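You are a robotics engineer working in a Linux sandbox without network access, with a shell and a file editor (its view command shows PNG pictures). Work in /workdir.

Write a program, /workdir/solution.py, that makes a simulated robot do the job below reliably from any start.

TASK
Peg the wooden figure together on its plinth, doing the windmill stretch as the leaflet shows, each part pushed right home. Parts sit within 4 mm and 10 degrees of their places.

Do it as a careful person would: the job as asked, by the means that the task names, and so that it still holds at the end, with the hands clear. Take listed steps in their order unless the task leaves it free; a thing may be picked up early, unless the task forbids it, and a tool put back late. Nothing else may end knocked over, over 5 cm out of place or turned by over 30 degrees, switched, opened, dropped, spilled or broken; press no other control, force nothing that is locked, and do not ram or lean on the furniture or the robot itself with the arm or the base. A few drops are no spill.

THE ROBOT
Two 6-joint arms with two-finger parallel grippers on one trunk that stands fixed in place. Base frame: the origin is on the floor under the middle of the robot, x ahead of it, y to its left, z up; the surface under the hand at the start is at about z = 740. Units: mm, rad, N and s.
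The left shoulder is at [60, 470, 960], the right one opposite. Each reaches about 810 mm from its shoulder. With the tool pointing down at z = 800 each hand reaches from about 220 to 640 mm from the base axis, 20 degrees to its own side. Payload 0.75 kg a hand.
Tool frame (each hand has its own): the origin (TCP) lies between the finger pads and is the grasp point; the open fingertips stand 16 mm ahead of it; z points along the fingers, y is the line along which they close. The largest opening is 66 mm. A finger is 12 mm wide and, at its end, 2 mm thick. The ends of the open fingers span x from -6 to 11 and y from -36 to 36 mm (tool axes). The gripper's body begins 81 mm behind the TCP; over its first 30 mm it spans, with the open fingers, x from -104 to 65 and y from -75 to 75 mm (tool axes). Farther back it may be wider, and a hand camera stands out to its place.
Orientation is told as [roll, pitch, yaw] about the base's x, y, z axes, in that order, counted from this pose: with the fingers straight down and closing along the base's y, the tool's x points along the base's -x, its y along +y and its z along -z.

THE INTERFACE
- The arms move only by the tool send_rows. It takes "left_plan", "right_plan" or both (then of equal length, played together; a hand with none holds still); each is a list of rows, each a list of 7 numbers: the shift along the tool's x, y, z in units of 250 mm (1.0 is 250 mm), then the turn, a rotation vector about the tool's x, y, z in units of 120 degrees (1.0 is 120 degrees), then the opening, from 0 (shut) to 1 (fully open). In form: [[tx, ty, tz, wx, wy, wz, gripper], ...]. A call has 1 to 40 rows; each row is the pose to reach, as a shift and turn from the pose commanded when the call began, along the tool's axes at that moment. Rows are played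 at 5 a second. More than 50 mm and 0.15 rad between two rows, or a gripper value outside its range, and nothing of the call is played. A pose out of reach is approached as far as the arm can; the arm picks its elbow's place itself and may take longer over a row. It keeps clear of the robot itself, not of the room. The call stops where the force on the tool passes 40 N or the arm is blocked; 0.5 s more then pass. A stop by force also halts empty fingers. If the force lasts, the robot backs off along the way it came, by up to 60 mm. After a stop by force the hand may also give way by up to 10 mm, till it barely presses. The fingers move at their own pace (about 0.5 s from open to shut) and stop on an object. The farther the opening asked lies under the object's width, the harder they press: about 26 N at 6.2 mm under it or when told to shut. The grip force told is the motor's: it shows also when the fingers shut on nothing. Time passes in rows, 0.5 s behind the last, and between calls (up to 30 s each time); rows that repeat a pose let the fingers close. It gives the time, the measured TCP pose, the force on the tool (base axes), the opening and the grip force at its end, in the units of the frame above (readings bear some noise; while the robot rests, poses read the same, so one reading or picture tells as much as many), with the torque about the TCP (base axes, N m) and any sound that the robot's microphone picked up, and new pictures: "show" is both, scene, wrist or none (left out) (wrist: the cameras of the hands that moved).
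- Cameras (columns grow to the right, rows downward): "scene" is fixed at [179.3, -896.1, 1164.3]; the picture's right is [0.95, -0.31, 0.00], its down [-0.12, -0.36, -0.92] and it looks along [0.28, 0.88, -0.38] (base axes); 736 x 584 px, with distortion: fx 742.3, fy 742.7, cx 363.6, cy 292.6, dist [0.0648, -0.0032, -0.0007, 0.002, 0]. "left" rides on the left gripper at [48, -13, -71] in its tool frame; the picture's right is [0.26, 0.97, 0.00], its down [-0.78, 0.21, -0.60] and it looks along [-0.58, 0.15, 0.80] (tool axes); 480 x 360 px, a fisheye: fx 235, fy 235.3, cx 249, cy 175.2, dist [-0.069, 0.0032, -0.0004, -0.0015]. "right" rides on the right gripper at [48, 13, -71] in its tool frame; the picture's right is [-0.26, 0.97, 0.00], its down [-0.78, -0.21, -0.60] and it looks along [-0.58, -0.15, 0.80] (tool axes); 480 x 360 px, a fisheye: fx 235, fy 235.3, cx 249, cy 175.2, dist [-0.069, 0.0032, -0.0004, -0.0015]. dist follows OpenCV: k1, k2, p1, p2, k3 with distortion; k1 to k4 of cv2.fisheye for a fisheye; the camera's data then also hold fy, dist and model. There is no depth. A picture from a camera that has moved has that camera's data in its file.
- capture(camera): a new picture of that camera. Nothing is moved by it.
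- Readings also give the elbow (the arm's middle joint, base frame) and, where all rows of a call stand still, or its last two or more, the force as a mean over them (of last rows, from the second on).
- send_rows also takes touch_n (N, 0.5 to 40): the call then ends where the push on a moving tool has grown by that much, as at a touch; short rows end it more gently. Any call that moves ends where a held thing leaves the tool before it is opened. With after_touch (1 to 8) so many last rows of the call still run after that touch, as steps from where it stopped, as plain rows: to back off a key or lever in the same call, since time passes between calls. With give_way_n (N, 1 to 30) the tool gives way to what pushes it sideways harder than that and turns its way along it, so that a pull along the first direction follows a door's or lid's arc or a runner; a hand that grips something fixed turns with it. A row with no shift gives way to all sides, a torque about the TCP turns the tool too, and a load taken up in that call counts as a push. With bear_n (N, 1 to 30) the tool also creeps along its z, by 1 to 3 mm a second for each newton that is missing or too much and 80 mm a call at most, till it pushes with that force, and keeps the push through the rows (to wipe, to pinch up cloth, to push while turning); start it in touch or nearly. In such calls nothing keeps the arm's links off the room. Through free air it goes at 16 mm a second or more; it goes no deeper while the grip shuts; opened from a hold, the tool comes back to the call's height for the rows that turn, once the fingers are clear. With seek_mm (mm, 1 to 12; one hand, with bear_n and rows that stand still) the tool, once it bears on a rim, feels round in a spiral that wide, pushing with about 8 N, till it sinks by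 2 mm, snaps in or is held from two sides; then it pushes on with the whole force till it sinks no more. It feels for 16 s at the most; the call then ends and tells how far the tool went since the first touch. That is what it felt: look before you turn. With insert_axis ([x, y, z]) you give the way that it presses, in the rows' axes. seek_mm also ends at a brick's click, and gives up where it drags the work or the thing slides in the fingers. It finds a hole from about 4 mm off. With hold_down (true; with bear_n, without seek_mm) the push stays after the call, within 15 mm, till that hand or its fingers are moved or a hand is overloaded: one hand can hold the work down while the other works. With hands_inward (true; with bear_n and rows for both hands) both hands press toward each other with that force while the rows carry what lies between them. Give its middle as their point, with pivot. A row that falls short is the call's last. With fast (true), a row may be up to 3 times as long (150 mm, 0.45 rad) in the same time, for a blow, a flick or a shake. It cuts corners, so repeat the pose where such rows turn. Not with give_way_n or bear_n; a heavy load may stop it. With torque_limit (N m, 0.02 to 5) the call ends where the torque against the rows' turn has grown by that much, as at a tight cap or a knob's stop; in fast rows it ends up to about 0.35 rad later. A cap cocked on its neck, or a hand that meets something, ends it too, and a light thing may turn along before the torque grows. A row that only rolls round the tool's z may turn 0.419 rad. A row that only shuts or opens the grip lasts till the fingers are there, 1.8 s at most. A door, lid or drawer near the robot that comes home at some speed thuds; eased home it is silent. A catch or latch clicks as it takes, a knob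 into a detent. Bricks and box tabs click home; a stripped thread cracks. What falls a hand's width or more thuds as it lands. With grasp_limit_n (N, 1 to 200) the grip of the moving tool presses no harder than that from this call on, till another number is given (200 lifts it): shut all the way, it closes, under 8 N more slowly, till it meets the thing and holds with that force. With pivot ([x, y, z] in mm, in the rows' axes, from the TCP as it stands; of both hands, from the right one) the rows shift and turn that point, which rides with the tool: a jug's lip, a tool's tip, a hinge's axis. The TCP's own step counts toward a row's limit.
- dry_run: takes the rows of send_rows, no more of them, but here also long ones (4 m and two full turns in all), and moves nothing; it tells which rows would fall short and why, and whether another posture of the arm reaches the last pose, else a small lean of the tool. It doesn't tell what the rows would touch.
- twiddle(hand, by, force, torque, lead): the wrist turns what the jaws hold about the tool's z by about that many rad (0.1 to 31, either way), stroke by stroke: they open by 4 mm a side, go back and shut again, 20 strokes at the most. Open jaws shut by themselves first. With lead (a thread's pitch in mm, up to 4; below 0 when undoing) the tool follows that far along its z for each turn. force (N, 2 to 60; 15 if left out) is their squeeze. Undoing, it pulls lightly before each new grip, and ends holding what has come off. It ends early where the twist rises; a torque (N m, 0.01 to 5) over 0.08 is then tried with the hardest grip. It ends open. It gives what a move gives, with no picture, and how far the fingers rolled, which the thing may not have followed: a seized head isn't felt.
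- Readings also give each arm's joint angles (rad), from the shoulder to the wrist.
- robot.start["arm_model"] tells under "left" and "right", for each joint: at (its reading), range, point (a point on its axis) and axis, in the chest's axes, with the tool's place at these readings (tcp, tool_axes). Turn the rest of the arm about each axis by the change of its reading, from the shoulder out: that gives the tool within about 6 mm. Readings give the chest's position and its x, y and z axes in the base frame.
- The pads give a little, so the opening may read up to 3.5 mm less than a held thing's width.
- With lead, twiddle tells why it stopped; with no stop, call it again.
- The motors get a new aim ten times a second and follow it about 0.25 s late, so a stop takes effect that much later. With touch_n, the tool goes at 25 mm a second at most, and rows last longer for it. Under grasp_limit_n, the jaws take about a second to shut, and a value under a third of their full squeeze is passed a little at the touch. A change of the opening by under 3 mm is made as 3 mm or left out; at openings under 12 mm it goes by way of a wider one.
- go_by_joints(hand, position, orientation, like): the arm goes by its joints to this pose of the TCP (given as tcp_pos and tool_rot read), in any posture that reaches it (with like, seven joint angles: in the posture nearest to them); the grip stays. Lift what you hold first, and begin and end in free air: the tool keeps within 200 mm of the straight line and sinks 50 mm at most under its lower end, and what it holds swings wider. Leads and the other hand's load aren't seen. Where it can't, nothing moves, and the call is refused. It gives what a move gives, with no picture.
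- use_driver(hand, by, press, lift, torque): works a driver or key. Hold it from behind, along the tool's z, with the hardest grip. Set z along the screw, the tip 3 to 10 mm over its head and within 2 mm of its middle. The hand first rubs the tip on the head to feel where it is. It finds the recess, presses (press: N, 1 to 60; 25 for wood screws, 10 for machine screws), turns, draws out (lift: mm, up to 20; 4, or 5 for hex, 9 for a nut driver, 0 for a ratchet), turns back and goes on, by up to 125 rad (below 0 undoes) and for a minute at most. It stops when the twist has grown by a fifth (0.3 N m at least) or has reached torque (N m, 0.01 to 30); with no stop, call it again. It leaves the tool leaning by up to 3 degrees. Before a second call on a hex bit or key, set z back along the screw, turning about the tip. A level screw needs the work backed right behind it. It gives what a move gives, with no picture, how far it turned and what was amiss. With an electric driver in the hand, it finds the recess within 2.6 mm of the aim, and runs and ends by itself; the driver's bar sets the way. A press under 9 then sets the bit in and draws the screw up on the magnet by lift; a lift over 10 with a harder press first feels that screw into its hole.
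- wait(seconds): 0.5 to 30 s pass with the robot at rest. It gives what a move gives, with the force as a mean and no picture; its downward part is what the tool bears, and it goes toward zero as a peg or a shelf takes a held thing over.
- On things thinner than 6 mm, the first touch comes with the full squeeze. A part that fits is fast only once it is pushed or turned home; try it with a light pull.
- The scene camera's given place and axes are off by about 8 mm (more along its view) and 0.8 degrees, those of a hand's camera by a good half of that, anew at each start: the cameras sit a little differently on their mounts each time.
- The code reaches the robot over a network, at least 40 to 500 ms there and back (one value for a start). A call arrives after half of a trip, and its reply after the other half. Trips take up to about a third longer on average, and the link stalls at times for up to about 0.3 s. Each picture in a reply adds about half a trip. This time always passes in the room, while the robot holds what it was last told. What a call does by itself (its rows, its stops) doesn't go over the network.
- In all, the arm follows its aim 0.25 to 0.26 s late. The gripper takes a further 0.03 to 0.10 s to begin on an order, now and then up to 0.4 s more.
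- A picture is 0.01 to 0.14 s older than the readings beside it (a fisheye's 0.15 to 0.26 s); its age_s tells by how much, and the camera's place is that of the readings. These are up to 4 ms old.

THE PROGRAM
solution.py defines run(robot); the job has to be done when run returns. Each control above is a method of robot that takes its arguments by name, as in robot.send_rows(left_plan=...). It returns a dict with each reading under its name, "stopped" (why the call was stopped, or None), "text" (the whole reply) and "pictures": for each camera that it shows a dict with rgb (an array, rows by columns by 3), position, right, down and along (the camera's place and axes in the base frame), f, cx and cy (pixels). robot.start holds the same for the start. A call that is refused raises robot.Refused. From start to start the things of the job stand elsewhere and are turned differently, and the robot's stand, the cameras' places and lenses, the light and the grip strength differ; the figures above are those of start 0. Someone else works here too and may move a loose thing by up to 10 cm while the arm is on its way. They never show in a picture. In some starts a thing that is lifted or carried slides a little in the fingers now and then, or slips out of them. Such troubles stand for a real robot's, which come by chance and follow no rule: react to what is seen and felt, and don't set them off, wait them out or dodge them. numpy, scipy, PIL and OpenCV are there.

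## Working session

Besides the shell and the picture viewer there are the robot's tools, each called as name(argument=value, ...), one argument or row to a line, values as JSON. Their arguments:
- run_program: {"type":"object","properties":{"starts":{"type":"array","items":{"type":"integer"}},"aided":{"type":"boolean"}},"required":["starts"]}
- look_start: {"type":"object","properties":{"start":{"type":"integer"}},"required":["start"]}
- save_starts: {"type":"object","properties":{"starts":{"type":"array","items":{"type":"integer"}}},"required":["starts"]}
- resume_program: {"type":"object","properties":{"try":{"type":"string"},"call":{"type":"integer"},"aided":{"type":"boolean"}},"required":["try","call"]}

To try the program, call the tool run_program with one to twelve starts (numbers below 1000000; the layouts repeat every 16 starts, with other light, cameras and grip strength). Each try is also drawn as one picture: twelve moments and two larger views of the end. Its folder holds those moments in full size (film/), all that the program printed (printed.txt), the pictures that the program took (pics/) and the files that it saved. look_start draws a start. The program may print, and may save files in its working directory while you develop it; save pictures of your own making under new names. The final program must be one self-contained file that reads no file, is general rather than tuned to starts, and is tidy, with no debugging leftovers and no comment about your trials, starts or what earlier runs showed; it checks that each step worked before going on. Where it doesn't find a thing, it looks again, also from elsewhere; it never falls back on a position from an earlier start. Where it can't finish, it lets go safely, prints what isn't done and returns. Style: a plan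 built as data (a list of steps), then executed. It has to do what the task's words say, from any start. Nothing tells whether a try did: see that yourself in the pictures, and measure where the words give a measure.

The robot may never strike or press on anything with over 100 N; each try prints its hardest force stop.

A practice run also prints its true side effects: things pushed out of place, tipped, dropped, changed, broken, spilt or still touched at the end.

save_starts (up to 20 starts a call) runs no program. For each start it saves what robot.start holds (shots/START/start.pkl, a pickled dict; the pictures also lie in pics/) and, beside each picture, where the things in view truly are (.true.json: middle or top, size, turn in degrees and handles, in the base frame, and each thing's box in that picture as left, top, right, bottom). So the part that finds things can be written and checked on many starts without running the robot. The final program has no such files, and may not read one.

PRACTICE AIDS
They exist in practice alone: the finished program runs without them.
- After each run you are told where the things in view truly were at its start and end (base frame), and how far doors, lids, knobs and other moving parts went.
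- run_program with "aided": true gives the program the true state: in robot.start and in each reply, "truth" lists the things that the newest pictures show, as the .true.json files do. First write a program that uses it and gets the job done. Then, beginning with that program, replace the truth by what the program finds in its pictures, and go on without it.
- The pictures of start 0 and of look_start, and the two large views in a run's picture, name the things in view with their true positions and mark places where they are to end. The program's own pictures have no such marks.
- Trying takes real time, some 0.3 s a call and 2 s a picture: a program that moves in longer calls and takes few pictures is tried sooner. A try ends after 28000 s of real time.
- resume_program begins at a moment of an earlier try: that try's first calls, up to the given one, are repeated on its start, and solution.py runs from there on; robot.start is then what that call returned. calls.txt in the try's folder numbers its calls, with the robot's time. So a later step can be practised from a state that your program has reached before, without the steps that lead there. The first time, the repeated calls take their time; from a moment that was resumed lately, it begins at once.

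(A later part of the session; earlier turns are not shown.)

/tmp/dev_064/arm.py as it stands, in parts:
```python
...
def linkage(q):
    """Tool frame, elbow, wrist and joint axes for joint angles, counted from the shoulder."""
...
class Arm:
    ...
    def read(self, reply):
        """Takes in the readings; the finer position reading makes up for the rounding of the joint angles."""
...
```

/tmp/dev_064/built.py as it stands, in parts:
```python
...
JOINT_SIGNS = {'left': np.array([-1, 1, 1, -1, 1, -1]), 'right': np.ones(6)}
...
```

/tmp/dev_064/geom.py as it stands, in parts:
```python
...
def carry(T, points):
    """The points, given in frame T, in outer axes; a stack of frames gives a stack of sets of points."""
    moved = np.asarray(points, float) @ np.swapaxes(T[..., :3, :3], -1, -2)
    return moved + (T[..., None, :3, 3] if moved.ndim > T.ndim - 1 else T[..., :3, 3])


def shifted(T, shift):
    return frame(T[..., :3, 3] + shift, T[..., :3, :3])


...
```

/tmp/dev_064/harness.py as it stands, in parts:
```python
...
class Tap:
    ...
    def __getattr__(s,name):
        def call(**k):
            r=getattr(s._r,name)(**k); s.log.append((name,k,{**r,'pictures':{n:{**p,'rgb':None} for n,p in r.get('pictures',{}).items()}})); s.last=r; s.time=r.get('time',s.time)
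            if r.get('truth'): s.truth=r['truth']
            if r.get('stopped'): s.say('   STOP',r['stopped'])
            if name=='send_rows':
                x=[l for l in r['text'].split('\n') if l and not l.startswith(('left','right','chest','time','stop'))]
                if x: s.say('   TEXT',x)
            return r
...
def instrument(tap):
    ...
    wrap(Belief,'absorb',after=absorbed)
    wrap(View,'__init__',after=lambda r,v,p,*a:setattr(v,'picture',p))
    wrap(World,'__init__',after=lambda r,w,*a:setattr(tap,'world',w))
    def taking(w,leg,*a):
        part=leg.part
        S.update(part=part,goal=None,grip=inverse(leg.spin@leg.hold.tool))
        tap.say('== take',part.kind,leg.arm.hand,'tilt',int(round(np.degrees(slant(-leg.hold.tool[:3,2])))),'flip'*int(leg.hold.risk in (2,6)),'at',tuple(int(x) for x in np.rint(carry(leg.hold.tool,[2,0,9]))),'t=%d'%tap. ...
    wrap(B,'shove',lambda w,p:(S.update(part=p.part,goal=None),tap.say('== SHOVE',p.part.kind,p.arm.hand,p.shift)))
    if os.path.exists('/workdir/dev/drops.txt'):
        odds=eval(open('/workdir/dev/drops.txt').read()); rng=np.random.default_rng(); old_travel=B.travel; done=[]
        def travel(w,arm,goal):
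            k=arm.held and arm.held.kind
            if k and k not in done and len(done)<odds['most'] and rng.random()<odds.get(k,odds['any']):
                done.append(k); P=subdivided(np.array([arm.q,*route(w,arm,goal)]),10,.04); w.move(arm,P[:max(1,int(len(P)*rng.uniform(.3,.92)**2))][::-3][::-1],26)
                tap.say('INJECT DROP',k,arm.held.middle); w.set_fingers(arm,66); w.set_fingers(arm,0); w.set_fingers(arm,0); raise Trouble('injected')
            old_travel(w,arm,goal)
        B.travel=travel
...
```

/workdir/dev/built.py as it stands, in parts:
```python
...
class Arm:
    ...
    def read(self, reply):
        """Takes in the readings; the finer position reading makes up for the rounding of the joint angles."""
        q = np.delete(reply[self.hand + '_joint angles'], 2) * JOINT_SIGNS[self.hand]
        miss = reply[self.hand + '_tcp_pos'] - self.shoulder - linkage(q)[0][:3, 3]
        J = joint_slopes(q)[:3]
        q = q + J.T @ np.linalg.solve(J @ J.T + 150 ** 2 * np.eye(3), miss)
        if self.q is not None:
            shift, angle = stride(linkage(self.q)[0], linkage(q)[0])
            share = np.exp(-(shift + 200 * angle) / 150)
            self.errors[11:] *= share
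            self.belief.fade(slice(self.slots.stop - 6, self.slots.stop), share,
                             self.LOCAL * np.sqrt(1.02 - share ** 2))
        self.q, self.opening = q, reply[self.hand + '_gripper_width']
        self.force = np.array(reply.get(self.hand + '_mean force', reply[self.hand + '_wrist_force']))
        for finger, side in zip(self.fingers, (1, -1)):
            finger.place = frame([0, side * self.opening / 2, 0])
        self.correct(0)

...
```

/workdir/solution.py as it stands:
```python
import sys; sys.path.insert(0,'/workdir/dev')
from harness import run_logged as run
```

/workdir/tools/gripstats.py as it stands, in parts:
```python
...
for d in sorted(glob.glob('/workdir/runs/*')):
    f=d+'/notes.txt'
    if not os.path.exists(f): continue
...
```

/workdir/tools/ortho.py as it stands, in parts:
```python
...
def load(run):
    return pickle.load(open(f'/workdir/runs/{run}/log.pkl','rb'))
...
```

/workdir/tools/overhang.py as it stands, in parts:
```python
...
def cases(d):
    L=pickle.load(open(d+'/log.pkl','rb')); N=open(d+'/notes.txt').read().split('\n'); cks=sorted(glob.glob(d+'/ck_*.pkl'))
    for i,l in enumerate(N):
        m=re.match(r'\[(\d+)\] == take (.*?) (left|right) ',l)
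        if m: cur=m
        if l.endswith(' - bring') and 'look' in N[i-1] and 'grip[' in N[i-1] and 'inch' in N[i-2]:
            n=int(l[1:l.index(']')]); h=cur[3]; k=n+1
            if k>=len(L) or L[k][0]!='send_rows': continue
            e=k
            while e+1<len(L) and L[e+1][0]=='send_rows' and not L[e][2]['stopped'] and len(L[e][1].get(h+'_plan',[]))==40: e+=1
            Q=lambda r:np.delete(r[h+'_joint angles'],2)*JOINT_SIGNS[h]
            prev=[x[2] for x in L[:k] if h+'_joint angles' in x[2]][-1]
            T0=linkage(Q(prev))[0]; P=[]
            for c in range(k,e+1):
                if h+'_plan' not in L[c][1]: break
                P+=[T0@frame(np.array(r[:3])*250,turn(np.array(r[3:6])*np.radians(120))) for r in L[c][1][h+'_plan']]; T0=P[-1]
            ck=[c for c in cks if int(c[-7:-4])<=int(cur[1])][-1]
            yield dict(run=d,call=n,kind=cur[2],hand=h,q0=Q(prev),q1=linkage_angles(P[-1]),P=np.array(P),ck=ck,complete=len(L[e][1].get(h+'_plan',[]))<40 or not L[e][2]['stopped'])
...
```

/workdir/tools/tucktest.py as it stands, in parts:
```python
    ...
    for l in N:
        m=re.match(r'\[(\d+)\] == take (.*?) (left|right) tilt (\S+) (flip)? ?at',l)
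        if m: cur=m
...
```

```bash
cd /workdir && cat tools/rt.sh tools/routetest.py | head -70; python3 - <<'E'
import sys; sys.path[:0]=['/workdir/dev']
from harness import *
import glob,re,collections
S=collections.defaultdict(list)
for d in sorted(glob.glob('/workdir/runs/05[346]*')+glob.glob('/workdir/runs/06[34]*')):
    N=open(d+'/notes.txt').read().split('\n'); L=pickle.load(open(d+'/log.pkl','rb'))
    for i,l in enumerate(N):
        m=re.match(r'\[(\d+)\] == take (.*?) (left|right) tilt',l)
        if m: cur=m
        if '- bring' in l:
            n=int(l[1:l.index(']')]); h=cur[3]; P=[]
            prev=[x[2] for x in L[:n+1] if h+'_tcp_pos' in x[2]][-1]; n+=1
            while n<len(L) and L[n][0]=='send_rows' and h+'_plan' in L[n][1]:
                q=np.delete(prev[h+'_joint angles'],2)*JOINT_SIGNS[h]; T=shifted(linkage(q)[0],[60,470 if h=='left' else -470,960])
                P+=[carry(T,np.array(r[:3])*250) for r in L[n][1][h+'_plan']]; prev=L[n][2]; n+=1
            if len(P)>2:
                P=np.array(P); S[cur[2]].append((P[:,2].max()-749,np.linalg.norm(np.diff(P,axis=0),axis=1).sum(),len(P),P[-1,2]-749))
for k,v in S.items():
    v=np.array(v); print(k,len(v),'top',np.percentile(v[:,0],[25,50,75,90,100]),'len',np.percentile(v[:,1],[25,50,75,90,100]),'rows',np.percentile(v[:,2],[50,90]),'end',np.median(v[:,3]).round())
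E
```

```text
cd /workdir; export OMP_NUM_THREADS=1 OPENBLAS_NUM_THREADS=1; python3 tools/build.py >/dev/null
python3 tools/routetest.py $1 0 & python3 tools/routetest.py $1 1; wait
python3 - <<E
import numpy as np,pickle
C=pickle.load(open('tools/carries.pkl','rb'))
r=np.r_[np.load('/tmp/rt_$1_0.npy'),np.load('/tmp/rt_$1_1.npy')]
print(len(r),'loss %.1f len %.1f toil %.3f (max %.2f) time %.2f (max %.1f) corners %.1f'%(r[:,1].sum(),r[:,2].mean(),r[:,3].mean(),r[:,3].max(),r[:,5].mean(),r[:,5].max(),r[:,6].mean()))
print(' | '.join('%d %s %.0f e%.0f t%.2f'%(x[0],C[int(x[0])]['kind'],x[1],x[4],x[3]) for x in r[np.argsort(-r[:,1])[:12]]))
E
"""routetest.py TAG [part]: replans logged carries; risk of losing the load, length, toil, time."""
import sys,time; sys.path[:0]=['/workdir/dev']
from harness import *
class T: pass
C=pickle.load(open('/workdir/tools/carries.pkl','rb'))
def setup(c):
    w=restore(T(),c['ck']).world; a=w.arms[c['hand']]; o=w.other(a)
    if o.parked is not None: o.q=o.parked; o.correct(0)
    a.q=c['q0']; a.correct(0)
    parts=w.loose(c['kind'])
    if not parts: return None
    p=min(parts,key=lambda p:np.linalg.norm(p.middle-a.pose[:3,3]))
    if np.linalg.norm(p.middle-a.pose[:3,3])>90: return None
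    p.put(a,shifted(p.pose,RISE*UP),doubt(1,.01)); a.held=p
    a.opening=min(64.7,HOLDS[c['kind']][0].width)
    return w,a
def judge(w,a,path):
    Q=subdivided(np.array([a.q,*path]),8,0.03); P=a.pose_at(Q)@a.held.place
    m=carry(inverse(w.board.pose),carry(P,a.held.shape.centre)); d=np.abs(m[:,:2]-BOARD_MIDDLE)-BOARD_HALF
    edge=-np.maximum(d[:,0]*(m[:,0]<0)-300*(m[:,0]>=0),d[:,1]-15)
    loss=1/(1+np.exp(np.clip((edge+15)/(8+0.1*m[:,2]),-30,30)))
    toil=(overload(Q[1:],a.held.kind)*(np.diff(Q[:,1])<-0.002)).max()
    return loss.sum(),len(Q),toil,edge.min()
if __name__=='__main__':
    out=[]; k=int(sys.argv[2]) if len(sys.argv)>2 else None
    for i,c in enumerate(C):
        if (k is not None and i%2!=k) or not c['complete'] or c['edge'].min()>60 or not c['edge'][-1]>-20 or len(c['edge'])<6: continue
        s=setup(c)
        if s is None: continue
        w,a=s; t=time.process_time()
        try: path=route(w,a,c['q1'])
        except Trouble: print(i,'no way'); continue
        out.append((i,*judge(w,a,path),time.process_time()-t,len(path)))
    np.save(f'/tmp/rt_{sys.argv[1]}_{k}.npy',out)
shoe 157 top [193.5 200.7 222.3 262.2 383.2] len [ 426.4  486.6  557.5  628.6 1493.4] rows [38. 66.] end 58.0
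shin 104 top [221.4 230.1 270.5 286.3 338.5] len [412.5 459.4 555.1 615.8 690.6] rows [27.5 50.7] end 107.0
thigh 122 top [235.8 268.  298.4 341.1 463.6] len [389.9 482.2 535.9 593.  868.4] rows [30. 49.] end 176.0
hip block 73 top [244.9 272.2 294.9 334.4 476.3] len [353.5 406.5 480.9 515.2 951.7] rows [32.  50.8] end 222.0
pegged arm 48 top [245.2 254.  307.5 351.8 412.8] len [538.9 572.5 591.6 620.4 812.7] rows [32.  35.5] end 114.0
trunk 119 top [234.5 295.9 324.4 389.7 472. ] len [ 356.2  446.6  574.   765.3 1449. ] rows [33.  58.2] end 135.0
wristband arm 44 top [381.6 403.7 410.2 414.6 417.7] len [517.  527.9 544.5 568.5 592.7] rows [29.5 41.7] end 351.0
head 55 top [259.1 277.3 354.7 461.1 532.1] len [ 509.5  617.7  799.5  897.  1233.8] rows [40.  64.6] end 208.0
```

```bash
cd /workdir && ls && ls dev old tools && wc -l dev/*.py && cat tools/build.py
```

```text
dev
dev_028
dev_032
dev_035
dev_037
dev_043
dev_046
old
pics
runs
shots
solution.py
start0
tools
view
dev:
__pycache__
arm.py
belief.py
built.py
cam.py
exp1.py
find.py
geom.py
handle.py
harness.py
holds.py
job.py
kit.py
lib.py
room.py
stub.txt
tap.py
world.py

old:
final_043.py
final_046.py
tools_v1

tools:
P.json
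armfit.py
armfit2.py
ba.py
boardtest.py
bp.pkl
brief.py
build.py
calls.py
carries.pkl
ck.py
classview.py
dropdbg.py
drops.py
droptest.py
early.py
findtest.py
finger.pkl
fingerfit.py
fingerfit2.py
fitshape.py
fittrunk.py
foresee.py
foresee0.py
greentest.py
gripstats.py
headtest.py
hook_grip.py
hull.npy
insptest.py
lifts.py
mont.py
moves.py
ortho.py
ov.py
overhang.py
plantest.py
plays.py
plays2.py
plot.py
poses.pkl
pshapes.py
regtest.py
routeshow.py
routetest.py
rowsq.py
rt.sh
standtest.py
starttest.py
sub.py
summ.py
tiny.py
tries.py
trunks.py
tucktest.py
vetotest.py
   198 dev/arm.py
   119 dev/belief.py
  2603 dev/built.py
   238 dev/cam.py
    70 dev/exp1.py
   340 dev/find.py
   242 dev/geom.py
   451 dev/handle.py
   145 dev/harness.py
   267 dev/holds.py
   257 dev/job.py
    96 dev/kit.py
    78 dev/lib.py
   206 dev/room.py
    39 dev/tap.py
   189 dev/world.py
  5538 total
"""Concatenates the modules into one file."""
import re,sys,os
ORDER=['geom','cam','kit','belief','arm','world','room','holds','find','handle','job']
def build():
    out=[]
    for m in ORDER:
        p=f'/workdir/dev/{m}.py'
        if os.path.exists(p): out.append(re.sub(r'^from (%s) import \*\n+'%'|'.join(ORDER),'',open(p).read(),flags=re.M).strip('\n'))
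    return '\n\n\n'.join(out)+'\n'
if __name__=='__main__':
    s=build(); open('/workdir/dev/built.py','w').write(s)
    if 'final' in sys.argv: open('/workdir/solution.py','w').write(s)
    print(len(s.splitlines()),'lines')
```

```bash
cd /workdir && cat dev/room.py
```

```text
from world import *

# ---------------------------------------------------------------- keeping clear

ROOMY, CRUISE, INSET = 22, 168, 80
SKINS = {kind: thinned(shape.points, 7) for kind, shape in SHAPES.items() if kind != 'board'}


def surroundings(world, points, slim):
    """Distance from the table, the leaflets behind the board, the things beside it and the robot's stand."""
    x, y, z = np.moveaxis(carry(inverse(world.board.pose), points), -1, 0)
    over_board = (np.abs(x - BOARD_MIDDLE[0]) < BOARD_HALF[0] + 3) & (np.abs(y - BOARD_MIDDLE[1]) < BOARD_HALF[1] + 3)
    ground = np.where(over_board, z, z + BOARD_THICKNESS)
    leaflets = 0.87 * (215 + 60 * slim + 0.55 * z - x)
    beside = np.maximum(y + 345 + 60 * slim, z - 45)
    stand = np.maximum(points[..., 0] - STAND_FRONT, points[..., 2] - STAND_TOP)
    return np.minimum(np.minimum(ground, leaflets), np.minimum(beside, stand))


def room_from(things, points, radii):
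    """The least distance of each set of balls from these things."""
    room = np.full(points.shape[:-1], ROOMY + 5.0)
    for thing in things:
        local = carry(inverse(thing.pose), points)
        near = np.maximum(thing.shape.low - local, local - thing.shape.high).max(-1) - radii < ROOMY + 5
        if near.any():
            gaps = thing.shape.distance(local[near]) - np.broadcast_to(radii, near.shape)[near]
            room[near] = np.minimum(room[near], gaps)
    return room.min(-1)


def room_for(world, things, points, radii):
    return np.minimum((surroundings(world, points, radii == 0) - radii).min(-1), room_from(things, points, radii))


def standing(world, *but):
    """The things that no hand holds."""
    return [thing for thing in world.things if thing not in but and not isinstance(thing.carrier, Arm)]


def room_between(points, radii, others, other_radii):
    big, other_big = radii > 0, other_radii > 0
    others = np.concatenate([others[other_big], thinned(others[~other_big], 25)])
    other_radii = np.r_[other_radii[other_big], np.full(len(others) - other_big.sum(), 14)]
    keep = big | (np.arange(len(radii)) % 4 == 0)
    far = cdist(points[:, keep].reshape(-1, 3), others) - other_radii
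    return (far.min(1).reshape(len(points), -1) - radii[keep]).min(1)


def with_load(arm, q, opening, load):
    points, radii = arm.balls(q, opening)
    if load is not None:
        kind, grip = load
        points = np.concatenate([points, carry(arm.pose_at(q) @ grip, SKINS[kind])], 1)
        radii = np.r_[radii, np.zeros(len(SKINS[kind]))]
    return points, radii


def kind_held(arm):
    return None if arm.held is None else arm.held.kind


def load_of(arm):
    return None if arm.held is None else (arm.held.kind, arm.held.place)


def room_of(world, arm, q):
    """The room that the arm and its load have in each posture, the other arm standing as it does."""
    other = world.other(arm)
    points, radii = with_load(arm, q, arm.opening, load_of(arm))
    others, other_radii = with_load(other, other.q[None], other.opening, load_of(other))
    return np.minimum(room_for(world, standing(world), points, radii),
                      room_between(points, radii, others[0], other_radii) - 15)


# ---------------------------------------------------------------- routes

JOINT_REACH = np.array([600, 600, 450, 200, 230, 110])


def way_length(a, b):
    return np.linalg.norm((b - a) * JOINT_REACH, axis=-1)


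def inward(world, points):
    """The level shifts that bring these points well over the board, where what falls stays on the table."""
    local = carry(inverse(world.board.pose), points)[..., :2] - BOARD_MIDDLE
    return (np.clip(local, INSET - BOARD_HALF, BOARD_HALF - INSET) - local) @ world.board.pose[:3, :2].T


def overhang(world, arm, q):
    """How far the hand's load is beyond the place from which it would still fall on the board."""
    outside = np.linalg.norm(inward(world, arm.pose_at(q)[..., :3, 3]), axis=-1) - INSET + 30
    return np.maximum(0, outside) * (arm.held is not None)


def ways_out(world, arm, q):
    """Postures with the tool drawn up and back from where q has it, and, with a load, in over the board."""
    tool = arm.pose_at(q)
    shifts = [np.array([0, 0, up]) - back * tool[:3, 2] for back in (0, 50, 110) for up in (0, 50, 95, 140, 200)]
    shift = inward(world, tool[:3, 3])
    if arm.held is not None and shift.any():
        shifts += [np.array([0, 0, up]) + share * shift for share in (0.5, 1) for up in (0, 25, 50, 95, 140)]
    return [way for way in arm.joints_for(shifted(tool, np.array(shifts[1:]))) if joint_margin(way) > -0.05]


def tucked(world, arm, q):
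    """Roomy postures with the shoulder angle of q: some close by, and some in which the shoulder can lift."""
    sizes = world.rng.uniform(0.2, 1, (1500, 1)) * (0.25, 0, 0.3, 0.9, 0.8, 0.4)
    near = np.clip(q + world.rng.normal(size=sizes.shape) * sizes, JOINT_LOW, JOINT_HIGH)
    near[:, 1], postures = q[1], []
    costs = way_length(near, q) + 15 * overhang(world, arm, near)
    for weight in (0, 4000):
        best = near[np.argsort(costs + weight * overload(near, kind_held(arm)))[:200:2]]
        postures.extend(best[room_of(world, arm, best) > ROOMY][::2][:10])
    return postures


def way_costs(world, arm, postures, strain):
    """The cost of going straight from each posture to each other, the shoulder lifting an overload up to strain."""
    def awkwardness(q):
        at = arm.pose_at(q)[..., :3, 3]
        height = at[..., 2] - hang - world.board.pose[2, 3]
        outward = np.linalg.norm(inward(world, at), axis=-1)
        exposure = np.maximum(0, height - CRUISE) / 30 + outward * np.abs(height + 20) / 300
        if kind_held(arm) == 'trunk':
            exposure += 6 * np.maximum(0, 0.7 - (arm.pose_at(q) @ arm.held.place)[..., 2, 2])
        return np.maximum(0, CRUISE - height) / 20 + exposure * (arm.held is not None) + overhang(world, arm, q) / 3

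    hang = 0 if arm.held is None else arm.pose[2, 3] - carry(arm.held.pose, SKINS[arm.held.kind])[:, 2].min()
    a, b = np.broadcast_arrays(postures[:, None], postures)
    ends, between = awkwardness(postures), awkwardness(0.72 * a + 0.28 * b)
    awkward = (ends[:, None] + ends + 5 * (between + between.T)) / 12
    toil = np.max([overload(q, kind_held(arm)) for q in (a, (a + b) / 2, b)], 0) * ((a - b)[..., 1] > 0.01)
    return np.where(toil > strain, np.inf, way_length(a, b) * (1 + awkward) + 20000 * toil + 60)


def drawn_in(world, arm, path):
    """Postures beside those of the path in which the load overhangs, with the load farther in over the board."""
    q = subdivided(path, 15, 0.1)
    q = q[overhang(world, arm, q) > 5]
    if not len(q):
        return []
    tools = arm.pose_at(q[world.rng.integers(len(q), size=120)])
    shares, jitters = world.rng.uniform(0, 1, (120, 1)), world.rng.normal(0, 25, (120, 3))
    near = arm.joints_for(shifted(tools, shares * (inward(world, tools[:, :3, 3]) + jitters)))
    near = near[joint_margin(near) > -0.05]
    return near[room_of(world, arm, near) > 12][:40] if len(near) else []


def route(world, arm, goal):
    """Corners of a clear joint path to the goal: above the parts, tight only near its ends, easy on the shoulder."""
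    start, rng = arm.q, world.rng
    at_start, at_goal = room_of(world, arm, np.array([start, goal]))
    nodes, clear, blocked = [start, goal, *ways_out(world, arm, start), *ways_out(world, arm, goal)], set(), set()

    def is_clear(a, b):
        q = np.linspace(a, b, int(way_length(a, b) / 14) + 2)
        needed = np.minimum(at_start + 0.15 * way_length(q, start), at_goal + 0.15 * way_length(q, goal)) - 3
        needed = np.minimum(needed, ROOMY)
        return all((room_of(world, arm, q[i::3]) >= needed[i::3]).all() for i in range(min(3, len(q))))

    def search(strain, tries):
        postures = np.array(nodes)
        costs = way_costs(world, arm, postures, strain)
        for _ in range(tries):
            for pair in blocked:
                costs[pair] = costs[pair[::-1]] = np.inf
            far, before = dijkstra(costs.T, indices=1, return_predecessors=True)
            if np.isinf(far[0]):
                break
            order = [0]
            while order[-1] != 1:
                order.append(before[order[-1]])
            for pair in zip(order[:-1], order[1:]):
                if pair not in clear and not is_clear(*postures[list(pair)]):
                    blocked.add(pair)
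                    break
                clear.add(pair)
            else:
                return list(postures[order])
        return []

    for extra, strain in ((0, 0.2), (20, 0.2), (20, 0.25), (40, 0.4), (80, 0.6), (100, np.inf)):
        for end in (start, goal):
            if overload(end, kind_held(arm)) > 0:
                nodes.extend(tucked(world, arm, end))
        if extra:
            centres = np.linspace(start, goal, 5)[rng.integers(5, size=extra * 2)] - (0, 0.35, 0, 0, 0, 0)
            fresh = np.clip(rng.normal(centres, (0.3, 0.35, 0.4, 0.4, 0.4, 0.4)), JOINT_LOW, JOINT_HIGH)
            nodes.extend(fresh[room_of(world, arm, fresh) > ROOMY][:extra])
        path = search(strain, 100 + 6 * extra)
        if path:
            break
    else:
        raise Trouble(f'there is no clear way for the {arm.hand} arm')
    for _ in range(3):
        safer = drawn_in(world, arm, path)
        if len(safer):
            nodes.extend(safer)
            path = search(strain, 150) or path
    return np.array(path[1:])


def travel(world, arm, goal):
    world.move(arm, route(world, arm, goal), 26 if arm.held else 36, rest=2, corners=True)
```

```bash
cd /workdir && cat dev/job.py && cat tools/rt.sh tools/routetest.py
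```

```text
from handle import *

# ---------------------------------------------------------------- the job


class Step:
    """Peg a part of this kind at this place on the plinth, on the parts of these earlier steps."""

    def __init__(self, name, kind, place, *below):
        self.name, self.kind, self.place, self.below = name, kind, place, below


STEPS = [
    Step('left shoe', 'shoe', frame([55, 33, 18])),
    Step('right shoe', 'shoe', frame([55, -33, 18])),
    Step('left shin', 'shin', frame([55, 33, 42]), 'left shoe'),
    Step('right shin', 'shin', frame([55, -33, 42]), 'right shoe'),
    Step('left thigh', 'thigh', frame([55, 33, 108]), 'left shin'),
    Step('right thigh', 'thigh', frame([55, -33, 108]), 'right shin'),
    Step('hip block', 'hip block', frame([55, 0, 178]), 'left thigh', 'right thigh'),
    Step('pegged arm', 'pegged arm', frame([-45, 0, 18])),
    Step('trunk', 'trunk', frame([-45, 0, 152]), 'hip block', 'pegged arm'),
    Step('wristband arm', 'wristband arm', frame([-45, 0, 258]), 'trunk'),
    Step('head', 'head', frame([-45, 0, 152]) @ NECK, 'trunk'),
]
# The parts by which a leaning figure is best pulled upright.
HANDLES = ['pegged arm', 'hip block', 'thigh', 'shin', 'shoe', 'trunk', 'wristband arm', 'head']
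MOST_MOVES, MOST_TROUBLES, MOST_REPEATS = 70, 30, 5


class Job:
    """Works through the steps, one carry at a time, from what the world looks like after each."""

    def __init__(self, world):
        self.world, self.built, self.foreseen, self.troubles, self.finished = world, {}, set(), [], False

    def seat(self, step):
        return self.world.plinth.pose @ step.place

    def resting_on(self, step):
        return [each for each in self.built if step.name in each.below]

    def astray(self):
        """The built steps whose parts are not home."""
        return [step for step, part in self.built.items()
                if part not in self.world.figure() or not is_home(part.kind, part.pose, self.seat(step))]

    def undone(self):
        return [step for step in STEPS if step not in self.built or step in self.astray()]

    def last_step(self, part):
        return [step for step in STEPS if step.kind == part.kind][-1]

    def things_at(self, step, part):
        """What will stand about when this step comes, the part aside."""
        world, earlier = self.world, [each for each in STEPS[:STEPS.index(step)] if each not in self.built]
        kinds = {each.kind for each in earlier} - {step.kind}
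        used = [thing for thing in world.loose() if thing.kind in kinds]
        return standing(world, part, *used) + [Thing(world.belief, each.kind, self.seat(each)) for each in earlier]

    def put_by(self, part, avoid=()):
        """The cost and legs of setting the part down now where it can be fetched at its turn."""
        world, step = self.world, self.last_step(part)
        return plan_carry(world, part, self.seat(step), standing(world, part), self.things_at(step, part), avoid)

    def early_leg(self, step):
        """A carry that fetches a later part out of a corner that the growing figure would shut off, if there is one."""
        world = self.world
        for part in world.loose():
            last = self.last_step(part)
            if last is not step and part not in self.foreseen:
                self.foreseen.add(part)
                cost_then, legs_then = plan_carry(world, part, self.seat(last), self.things_at(last, part))
                if cost_then > 14:
                    cost_now, legs = self.put_by(part)
                    if cost_now - 7 * (len(legs) - len(legs_then)) < cost_then - 4:
                        return legs[0]
        return None

    def first_leg(self, parts, seat, daring=0):
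        """The first carry on the best way of one of these parts to the seat, if there is one."""
        plans = [plan_carry(self.world, part, seat, standing(self.world, part), daring=daring) for part in parts]
        return next(iter(min(plans, key=lambda plan: plan[0])[1]), None)

    def next_move(self, step):
        """The next move toward this step: of its own part, or of one that is in the way."""
        world, seat = self.world, self.seat(step)
        parts = world.loose(step.kind)
        if not parts:
            raise Trouble(f'no {step.kind} is to be seen')
        move = self.first_leg(parts, seat)
        for part in parts:
            things = standing(world, part)
            move = (move or plan_righting(world, part, things) or self.clearing_leg(part, seat)
                    or self.first_leg([part], seat, 0.6) or plan_righting(world, part, things, 0.4)
                    or plan_shove(world, part, things))
        if move is None:
            raise Trouble(f'there is no way to carry the {step.kind}')
        return move

    def clearing_leg(self, part, seat):
        """A carry of another part that lets this one be fetched, if there is one."""
        world = self.world
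        for other in sorted(world.loose(), key=lambda thing: np.linalg.norm(thing.middle - part.middle))[1:6]:
            _, legs = plan_carry(world, part, seat, standing(world, part, other))
            if legs or plan_righting(world, part, standing(world, part, other), 0.4):
                avoid = [other.middle, part.middle] + [leg.rest[:3, 3] for leg in legs[:-1]]
                for leg in self.put_by(other, avoid)[1]:
                    return leg
        return None

    def carried_by(self, support, step):
        """Where the part of the step would be if it had swayed with the part that bears it."""
        pose, place = self.built[support].pose, support.place
        height = step.place[2, 3] - place[2, 3]
        return shifted(self.seat(step), (pose - self.seat(support))[:3] @ (0, 0, height, 1))

    def judge(self, views, step, guesses):
        """The pose of the step's part: its seat, unless another fits the views clearly better; None if it is gone."""
        world, part = self.world, self.built[step]
        known, seat = standing(world, part), nearest_spin(part.kind, part.pose, self.seat(step))
        poses, edges = zip(trace_alone(views, part.kind, seat, doubt(0.7, 0.007), known),
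                           refit(world, views, part, guesses))
        at_home, elsewhere = Clues(world, views, known).fit(part.kind, np.array(poses)) + edges
        if at_home > max(0.1, elsewhere - 0.3):
            return seat
        near = np.abs(off_seat(part.kind, poses[1], seat)) < (20, 40, 0.35)
        return poses[1] if elsewhere > 0.4 and near.all() else None

    def inspect(self):
        """Looks closely at what is built, and takes back the steps whose parts have come off."""
        world, views, steps, gone = self.world, [], sorted(self.built, key=STEPS.index), []
        for part in self.built.values():
            part.loosen(doubt(3, 0.03))
        for _ in range(2):
            views += look_at(world, np.mean([part.middle for part in self.built.values()], 0), 300, views)
        for arm in world.arms.values():
            park(world, arm)
        views += world.look('scene')
        tracked = {step: part.pose for step, part in self.built.items()}
        for step in steps:
            self.put_home(step)
        for step in steps:
            swayed = [self.carried_by(each, step) for each in steps if each.name in step.below]
            pose = self.judge(views, step, [tracked[step], *swayed])
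            if pose is None:
                gone.append(step)
            else:
                self.built[step].put(world.plinth, pose, doubt(0.7, 0.01))
        for step in reversed(steps):
            above = self.resting_on(step)
            if any(step in gone or each not in self.astray() for each in above):
                self.put_home(step)
            elif step in gone:
                world.things.remove(self.built.pop(step))
        return views

    def put_home(self, step):
        part = self.built[step]
        part.put(self.world.plinth, nearest_spin(part.kind, part.pose, self.seat(step)), doubt(0.5, 0.007))

    def check(self):
        """Sees whether all parts still stand where they stood, and finds those that do not."""
        world = self.world
        slipped = [step for step, part in self.built.items() if part not in world.things]
        for step in slipped:
            # It may have fallen onto its peg.
            self.built[step] = world.add(step.kind, world.plinth, self.seat(step), doubt(1, 0.01))
        self.built = {step: part for step, part in self.built.items() if part in world.figure()}
        for part in world.loose():
            part.loosen(doubt([0.3, 0.3, 0], [0, 0, 0.01]))
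        views = world.look('scene')
        follow_plinth(world)
        for part in [part for part in world.loose() if world.lacks(part)]:
            world.things.remove(part)
        if slipped or self.astray() or any(map(world.lacks, world.figure())) or len(self.built) == len(STEPS):
            views = self.inspect()
        if missing(world):
            take_stock(world, views)

    def mend(self):
        """Brings home the lowest part that stands proud, or else the leaning figure by its best handle."""
        def rank(step):
            proud = off_seat(step.kind, self.built[step].pose, self.seat(step))[0] > 5
            return (0, STEPS.index(step)) if proud else (1, HANDLES.index(step.kind))

        world = self.world
        for step in sorted(self.astray(), key=rank):
            part = self.built[step]
            leg = plan_hold(world, part, standing(world, part), HOLDS[step.kind], lambda hold: hold.cost)
            if leg is not None:
                world.failed_grips.append((leg.arm, leg.hold))
                return reseat(world, leg, step.place, not self.resting_on(step))
        raise Trouble('the figure leans and cannot be reached')

    def advance(self, step):
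        world = self.world
        leg = self.early_leg(step) or self.next_move(step)
        if isinstance(leg, Shove):
            return shove(world, leg)
        world.failed_grips.append((leg.arm, leg.hold))
        take(world, leg)
        if leg.final:
            self.built[step] = leg.part
            peg_on(world, leg.arm, step.place)
        elif leg.rest is None:
            put_away(world, leg.arm)
        else:
            set_down(world, leg.arm, leg.rest)
        world.failed_grips.pop()

    def clear_hands(self):
        world = self.world
        for arm in world.arms.values():
            if not any(self.attempt(lambda: clear_hand(world, arm)) for _ in range(3)) and arm.held is not None:
                self.attempt(lambda: let_down(world, arm))
                self.attempt(lambda: clear_hand(world, arm))

    def attempt(self, action):
        """Does something, and tells whether it went without trouble."""
        try:
            action()
            return True
        except (Trouble, self.world.robot.Refused, ValueError) as trouble:
            print(f'trouble: {trouble}')
            self.troubles.append((len(self.built), str(trouble)))
            return False

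    def hopeless(self):
        repeats = max(map(self.troubles.count, self.troubles), default=0)
        return len(self.troubles) > MOST_TROUBLES or repeats > MOST_REPEATS

    def move_on(self):
        self.check()
        self.finished = not self.undone()
        if self.astray():
            self.mend()
        elif self.undone():
            self.advance(self.undone()[0])

    def work(self):
        world = self.world
        while not self.hopeless() and not self.attempt(lambda: survey(world)):
            pass
        for _ in range(MOST_MOVES):
            if self.finished or self.hopeless():
                break
            if not self.attempt(self.move_on):
                self.clear_hands()
        if world.board is not None:
            self.clear_hands()


def run(robot):
    job = Job(World(robot))
    job.work()
    print('the figure is built' if job.finished else 'not done: ' + ', '.join(step.name for step in job.undone()))
cd /workdir; export OMP_NUM_THREADS=1 OPENBLAS_NUM_THREADS=1; python3 tools/build.py >/dev/null
python3 tools/routetest.py $1 0 & python3 tools/routetest.py $1 1; wait
python3 - <<E
import numpy as np,pickle
C=pickle.load(open('tools/carries.pkl','rb'))
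r=np.r_[np.load('/tmp/rt_$1_0.npy'),np.load('/tmp/rt_$1_1.npy')]
print(len(r),'loss %.1f len %.1f toil %.3f (max %.2f) time %.2f (max %.1f) corners %.1f'%(r[:,1].sum(),r[:,2].mean(),r[:,3].mean(),r[:,3].max(),r[:,5].mean(),r[:,5].max(),r[:,6].mean()))
print(' | '.join('%d %s %.0f e%.0f t%.2f'%(x[0],C[int(x[0])]['kind'],x[1],x[4],x[3]) for x in r[np.argsort(-r[:,1])[:12]]))
E
"""routetest.py TAG [part]: replans logged carries; risk of losing the load, length, toil, time."""
import sys,time; sys.path[:0]=['/workdir/dev']
from harness import *
class T: pass
C=pickle.load(open('/workdir/tools/carries.pkl','rb'))
def setup(c):
    w=restore(T(),c['ck']).world; a=w.arms[c['hand']]; o=w.other(a)
    if o.parked is not None: o.q=o.parked; o.correct(0)
    a.q=c['q0']; a.correct(0)
    parts=w.loose(c['kind'])
    if not parts: return None
    p=min(parts,key=lambda p:np.linalg.norm(p.middle-a.pose[:3,3]))
    if np.linalg.norm(p.middle-a.pose[:3,3])>90: return None
    p.put(a,shifted(p.pose,RISE*UP),doubt(1,.01)); a.held=p
    a.opening=min(64.7,HOLDS[c['kind']][0].width)
    return w,a
def judge(w,a,path):
    Q=subdivided(np.array([a.q,*path]),8,0.03); P=a.pose_at(Q)@a.held.place
    m=carry(inverse(w.board.pose),carry(P,a.held.shape.centre)); d=np.abs(m[:,:2]-BOARD_MIDDLE)-BOARD_HALF
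    edge=-np.maximum(d[:,0]*(m[:,0]<0)-300*(m[:,0]>=0),d[:,1]-15)
    loss=1/(1+np.exp(np.clip((edge+15)/(8+0.1*m[:,2]),-30,30)))
    toil=(overload(Q[1:],a.held.kind)*(np.diff(Q[:,1])<-0.002)).max()
    return loss.sum(),len(Q),toil,edge.min()
if __name__=='__main__':
    out=[]; k=int(sys.argv[2]) if len(sys.argv)>2 else None
    for i,c in enumerate(C):
        if (k is not None and i%2!=k) or not c['complete'] or c['edge'].min()>60 or not c['edge'][-1]>-20 or len(c['edge'])<6: continue
        s=setup(c)
        if s is None: continue
        w,a=s; t=time.process_time()
        try: path=route(w,a,c['q1'])
        except Trouble: print(i,'no way'); continue
        out.append((i,*judge(w,a,path),time.process_time()-t,len(path)))
    np.save(f'/tmp/rt_{sys.argv[1]}_{k}.npy',out)
```

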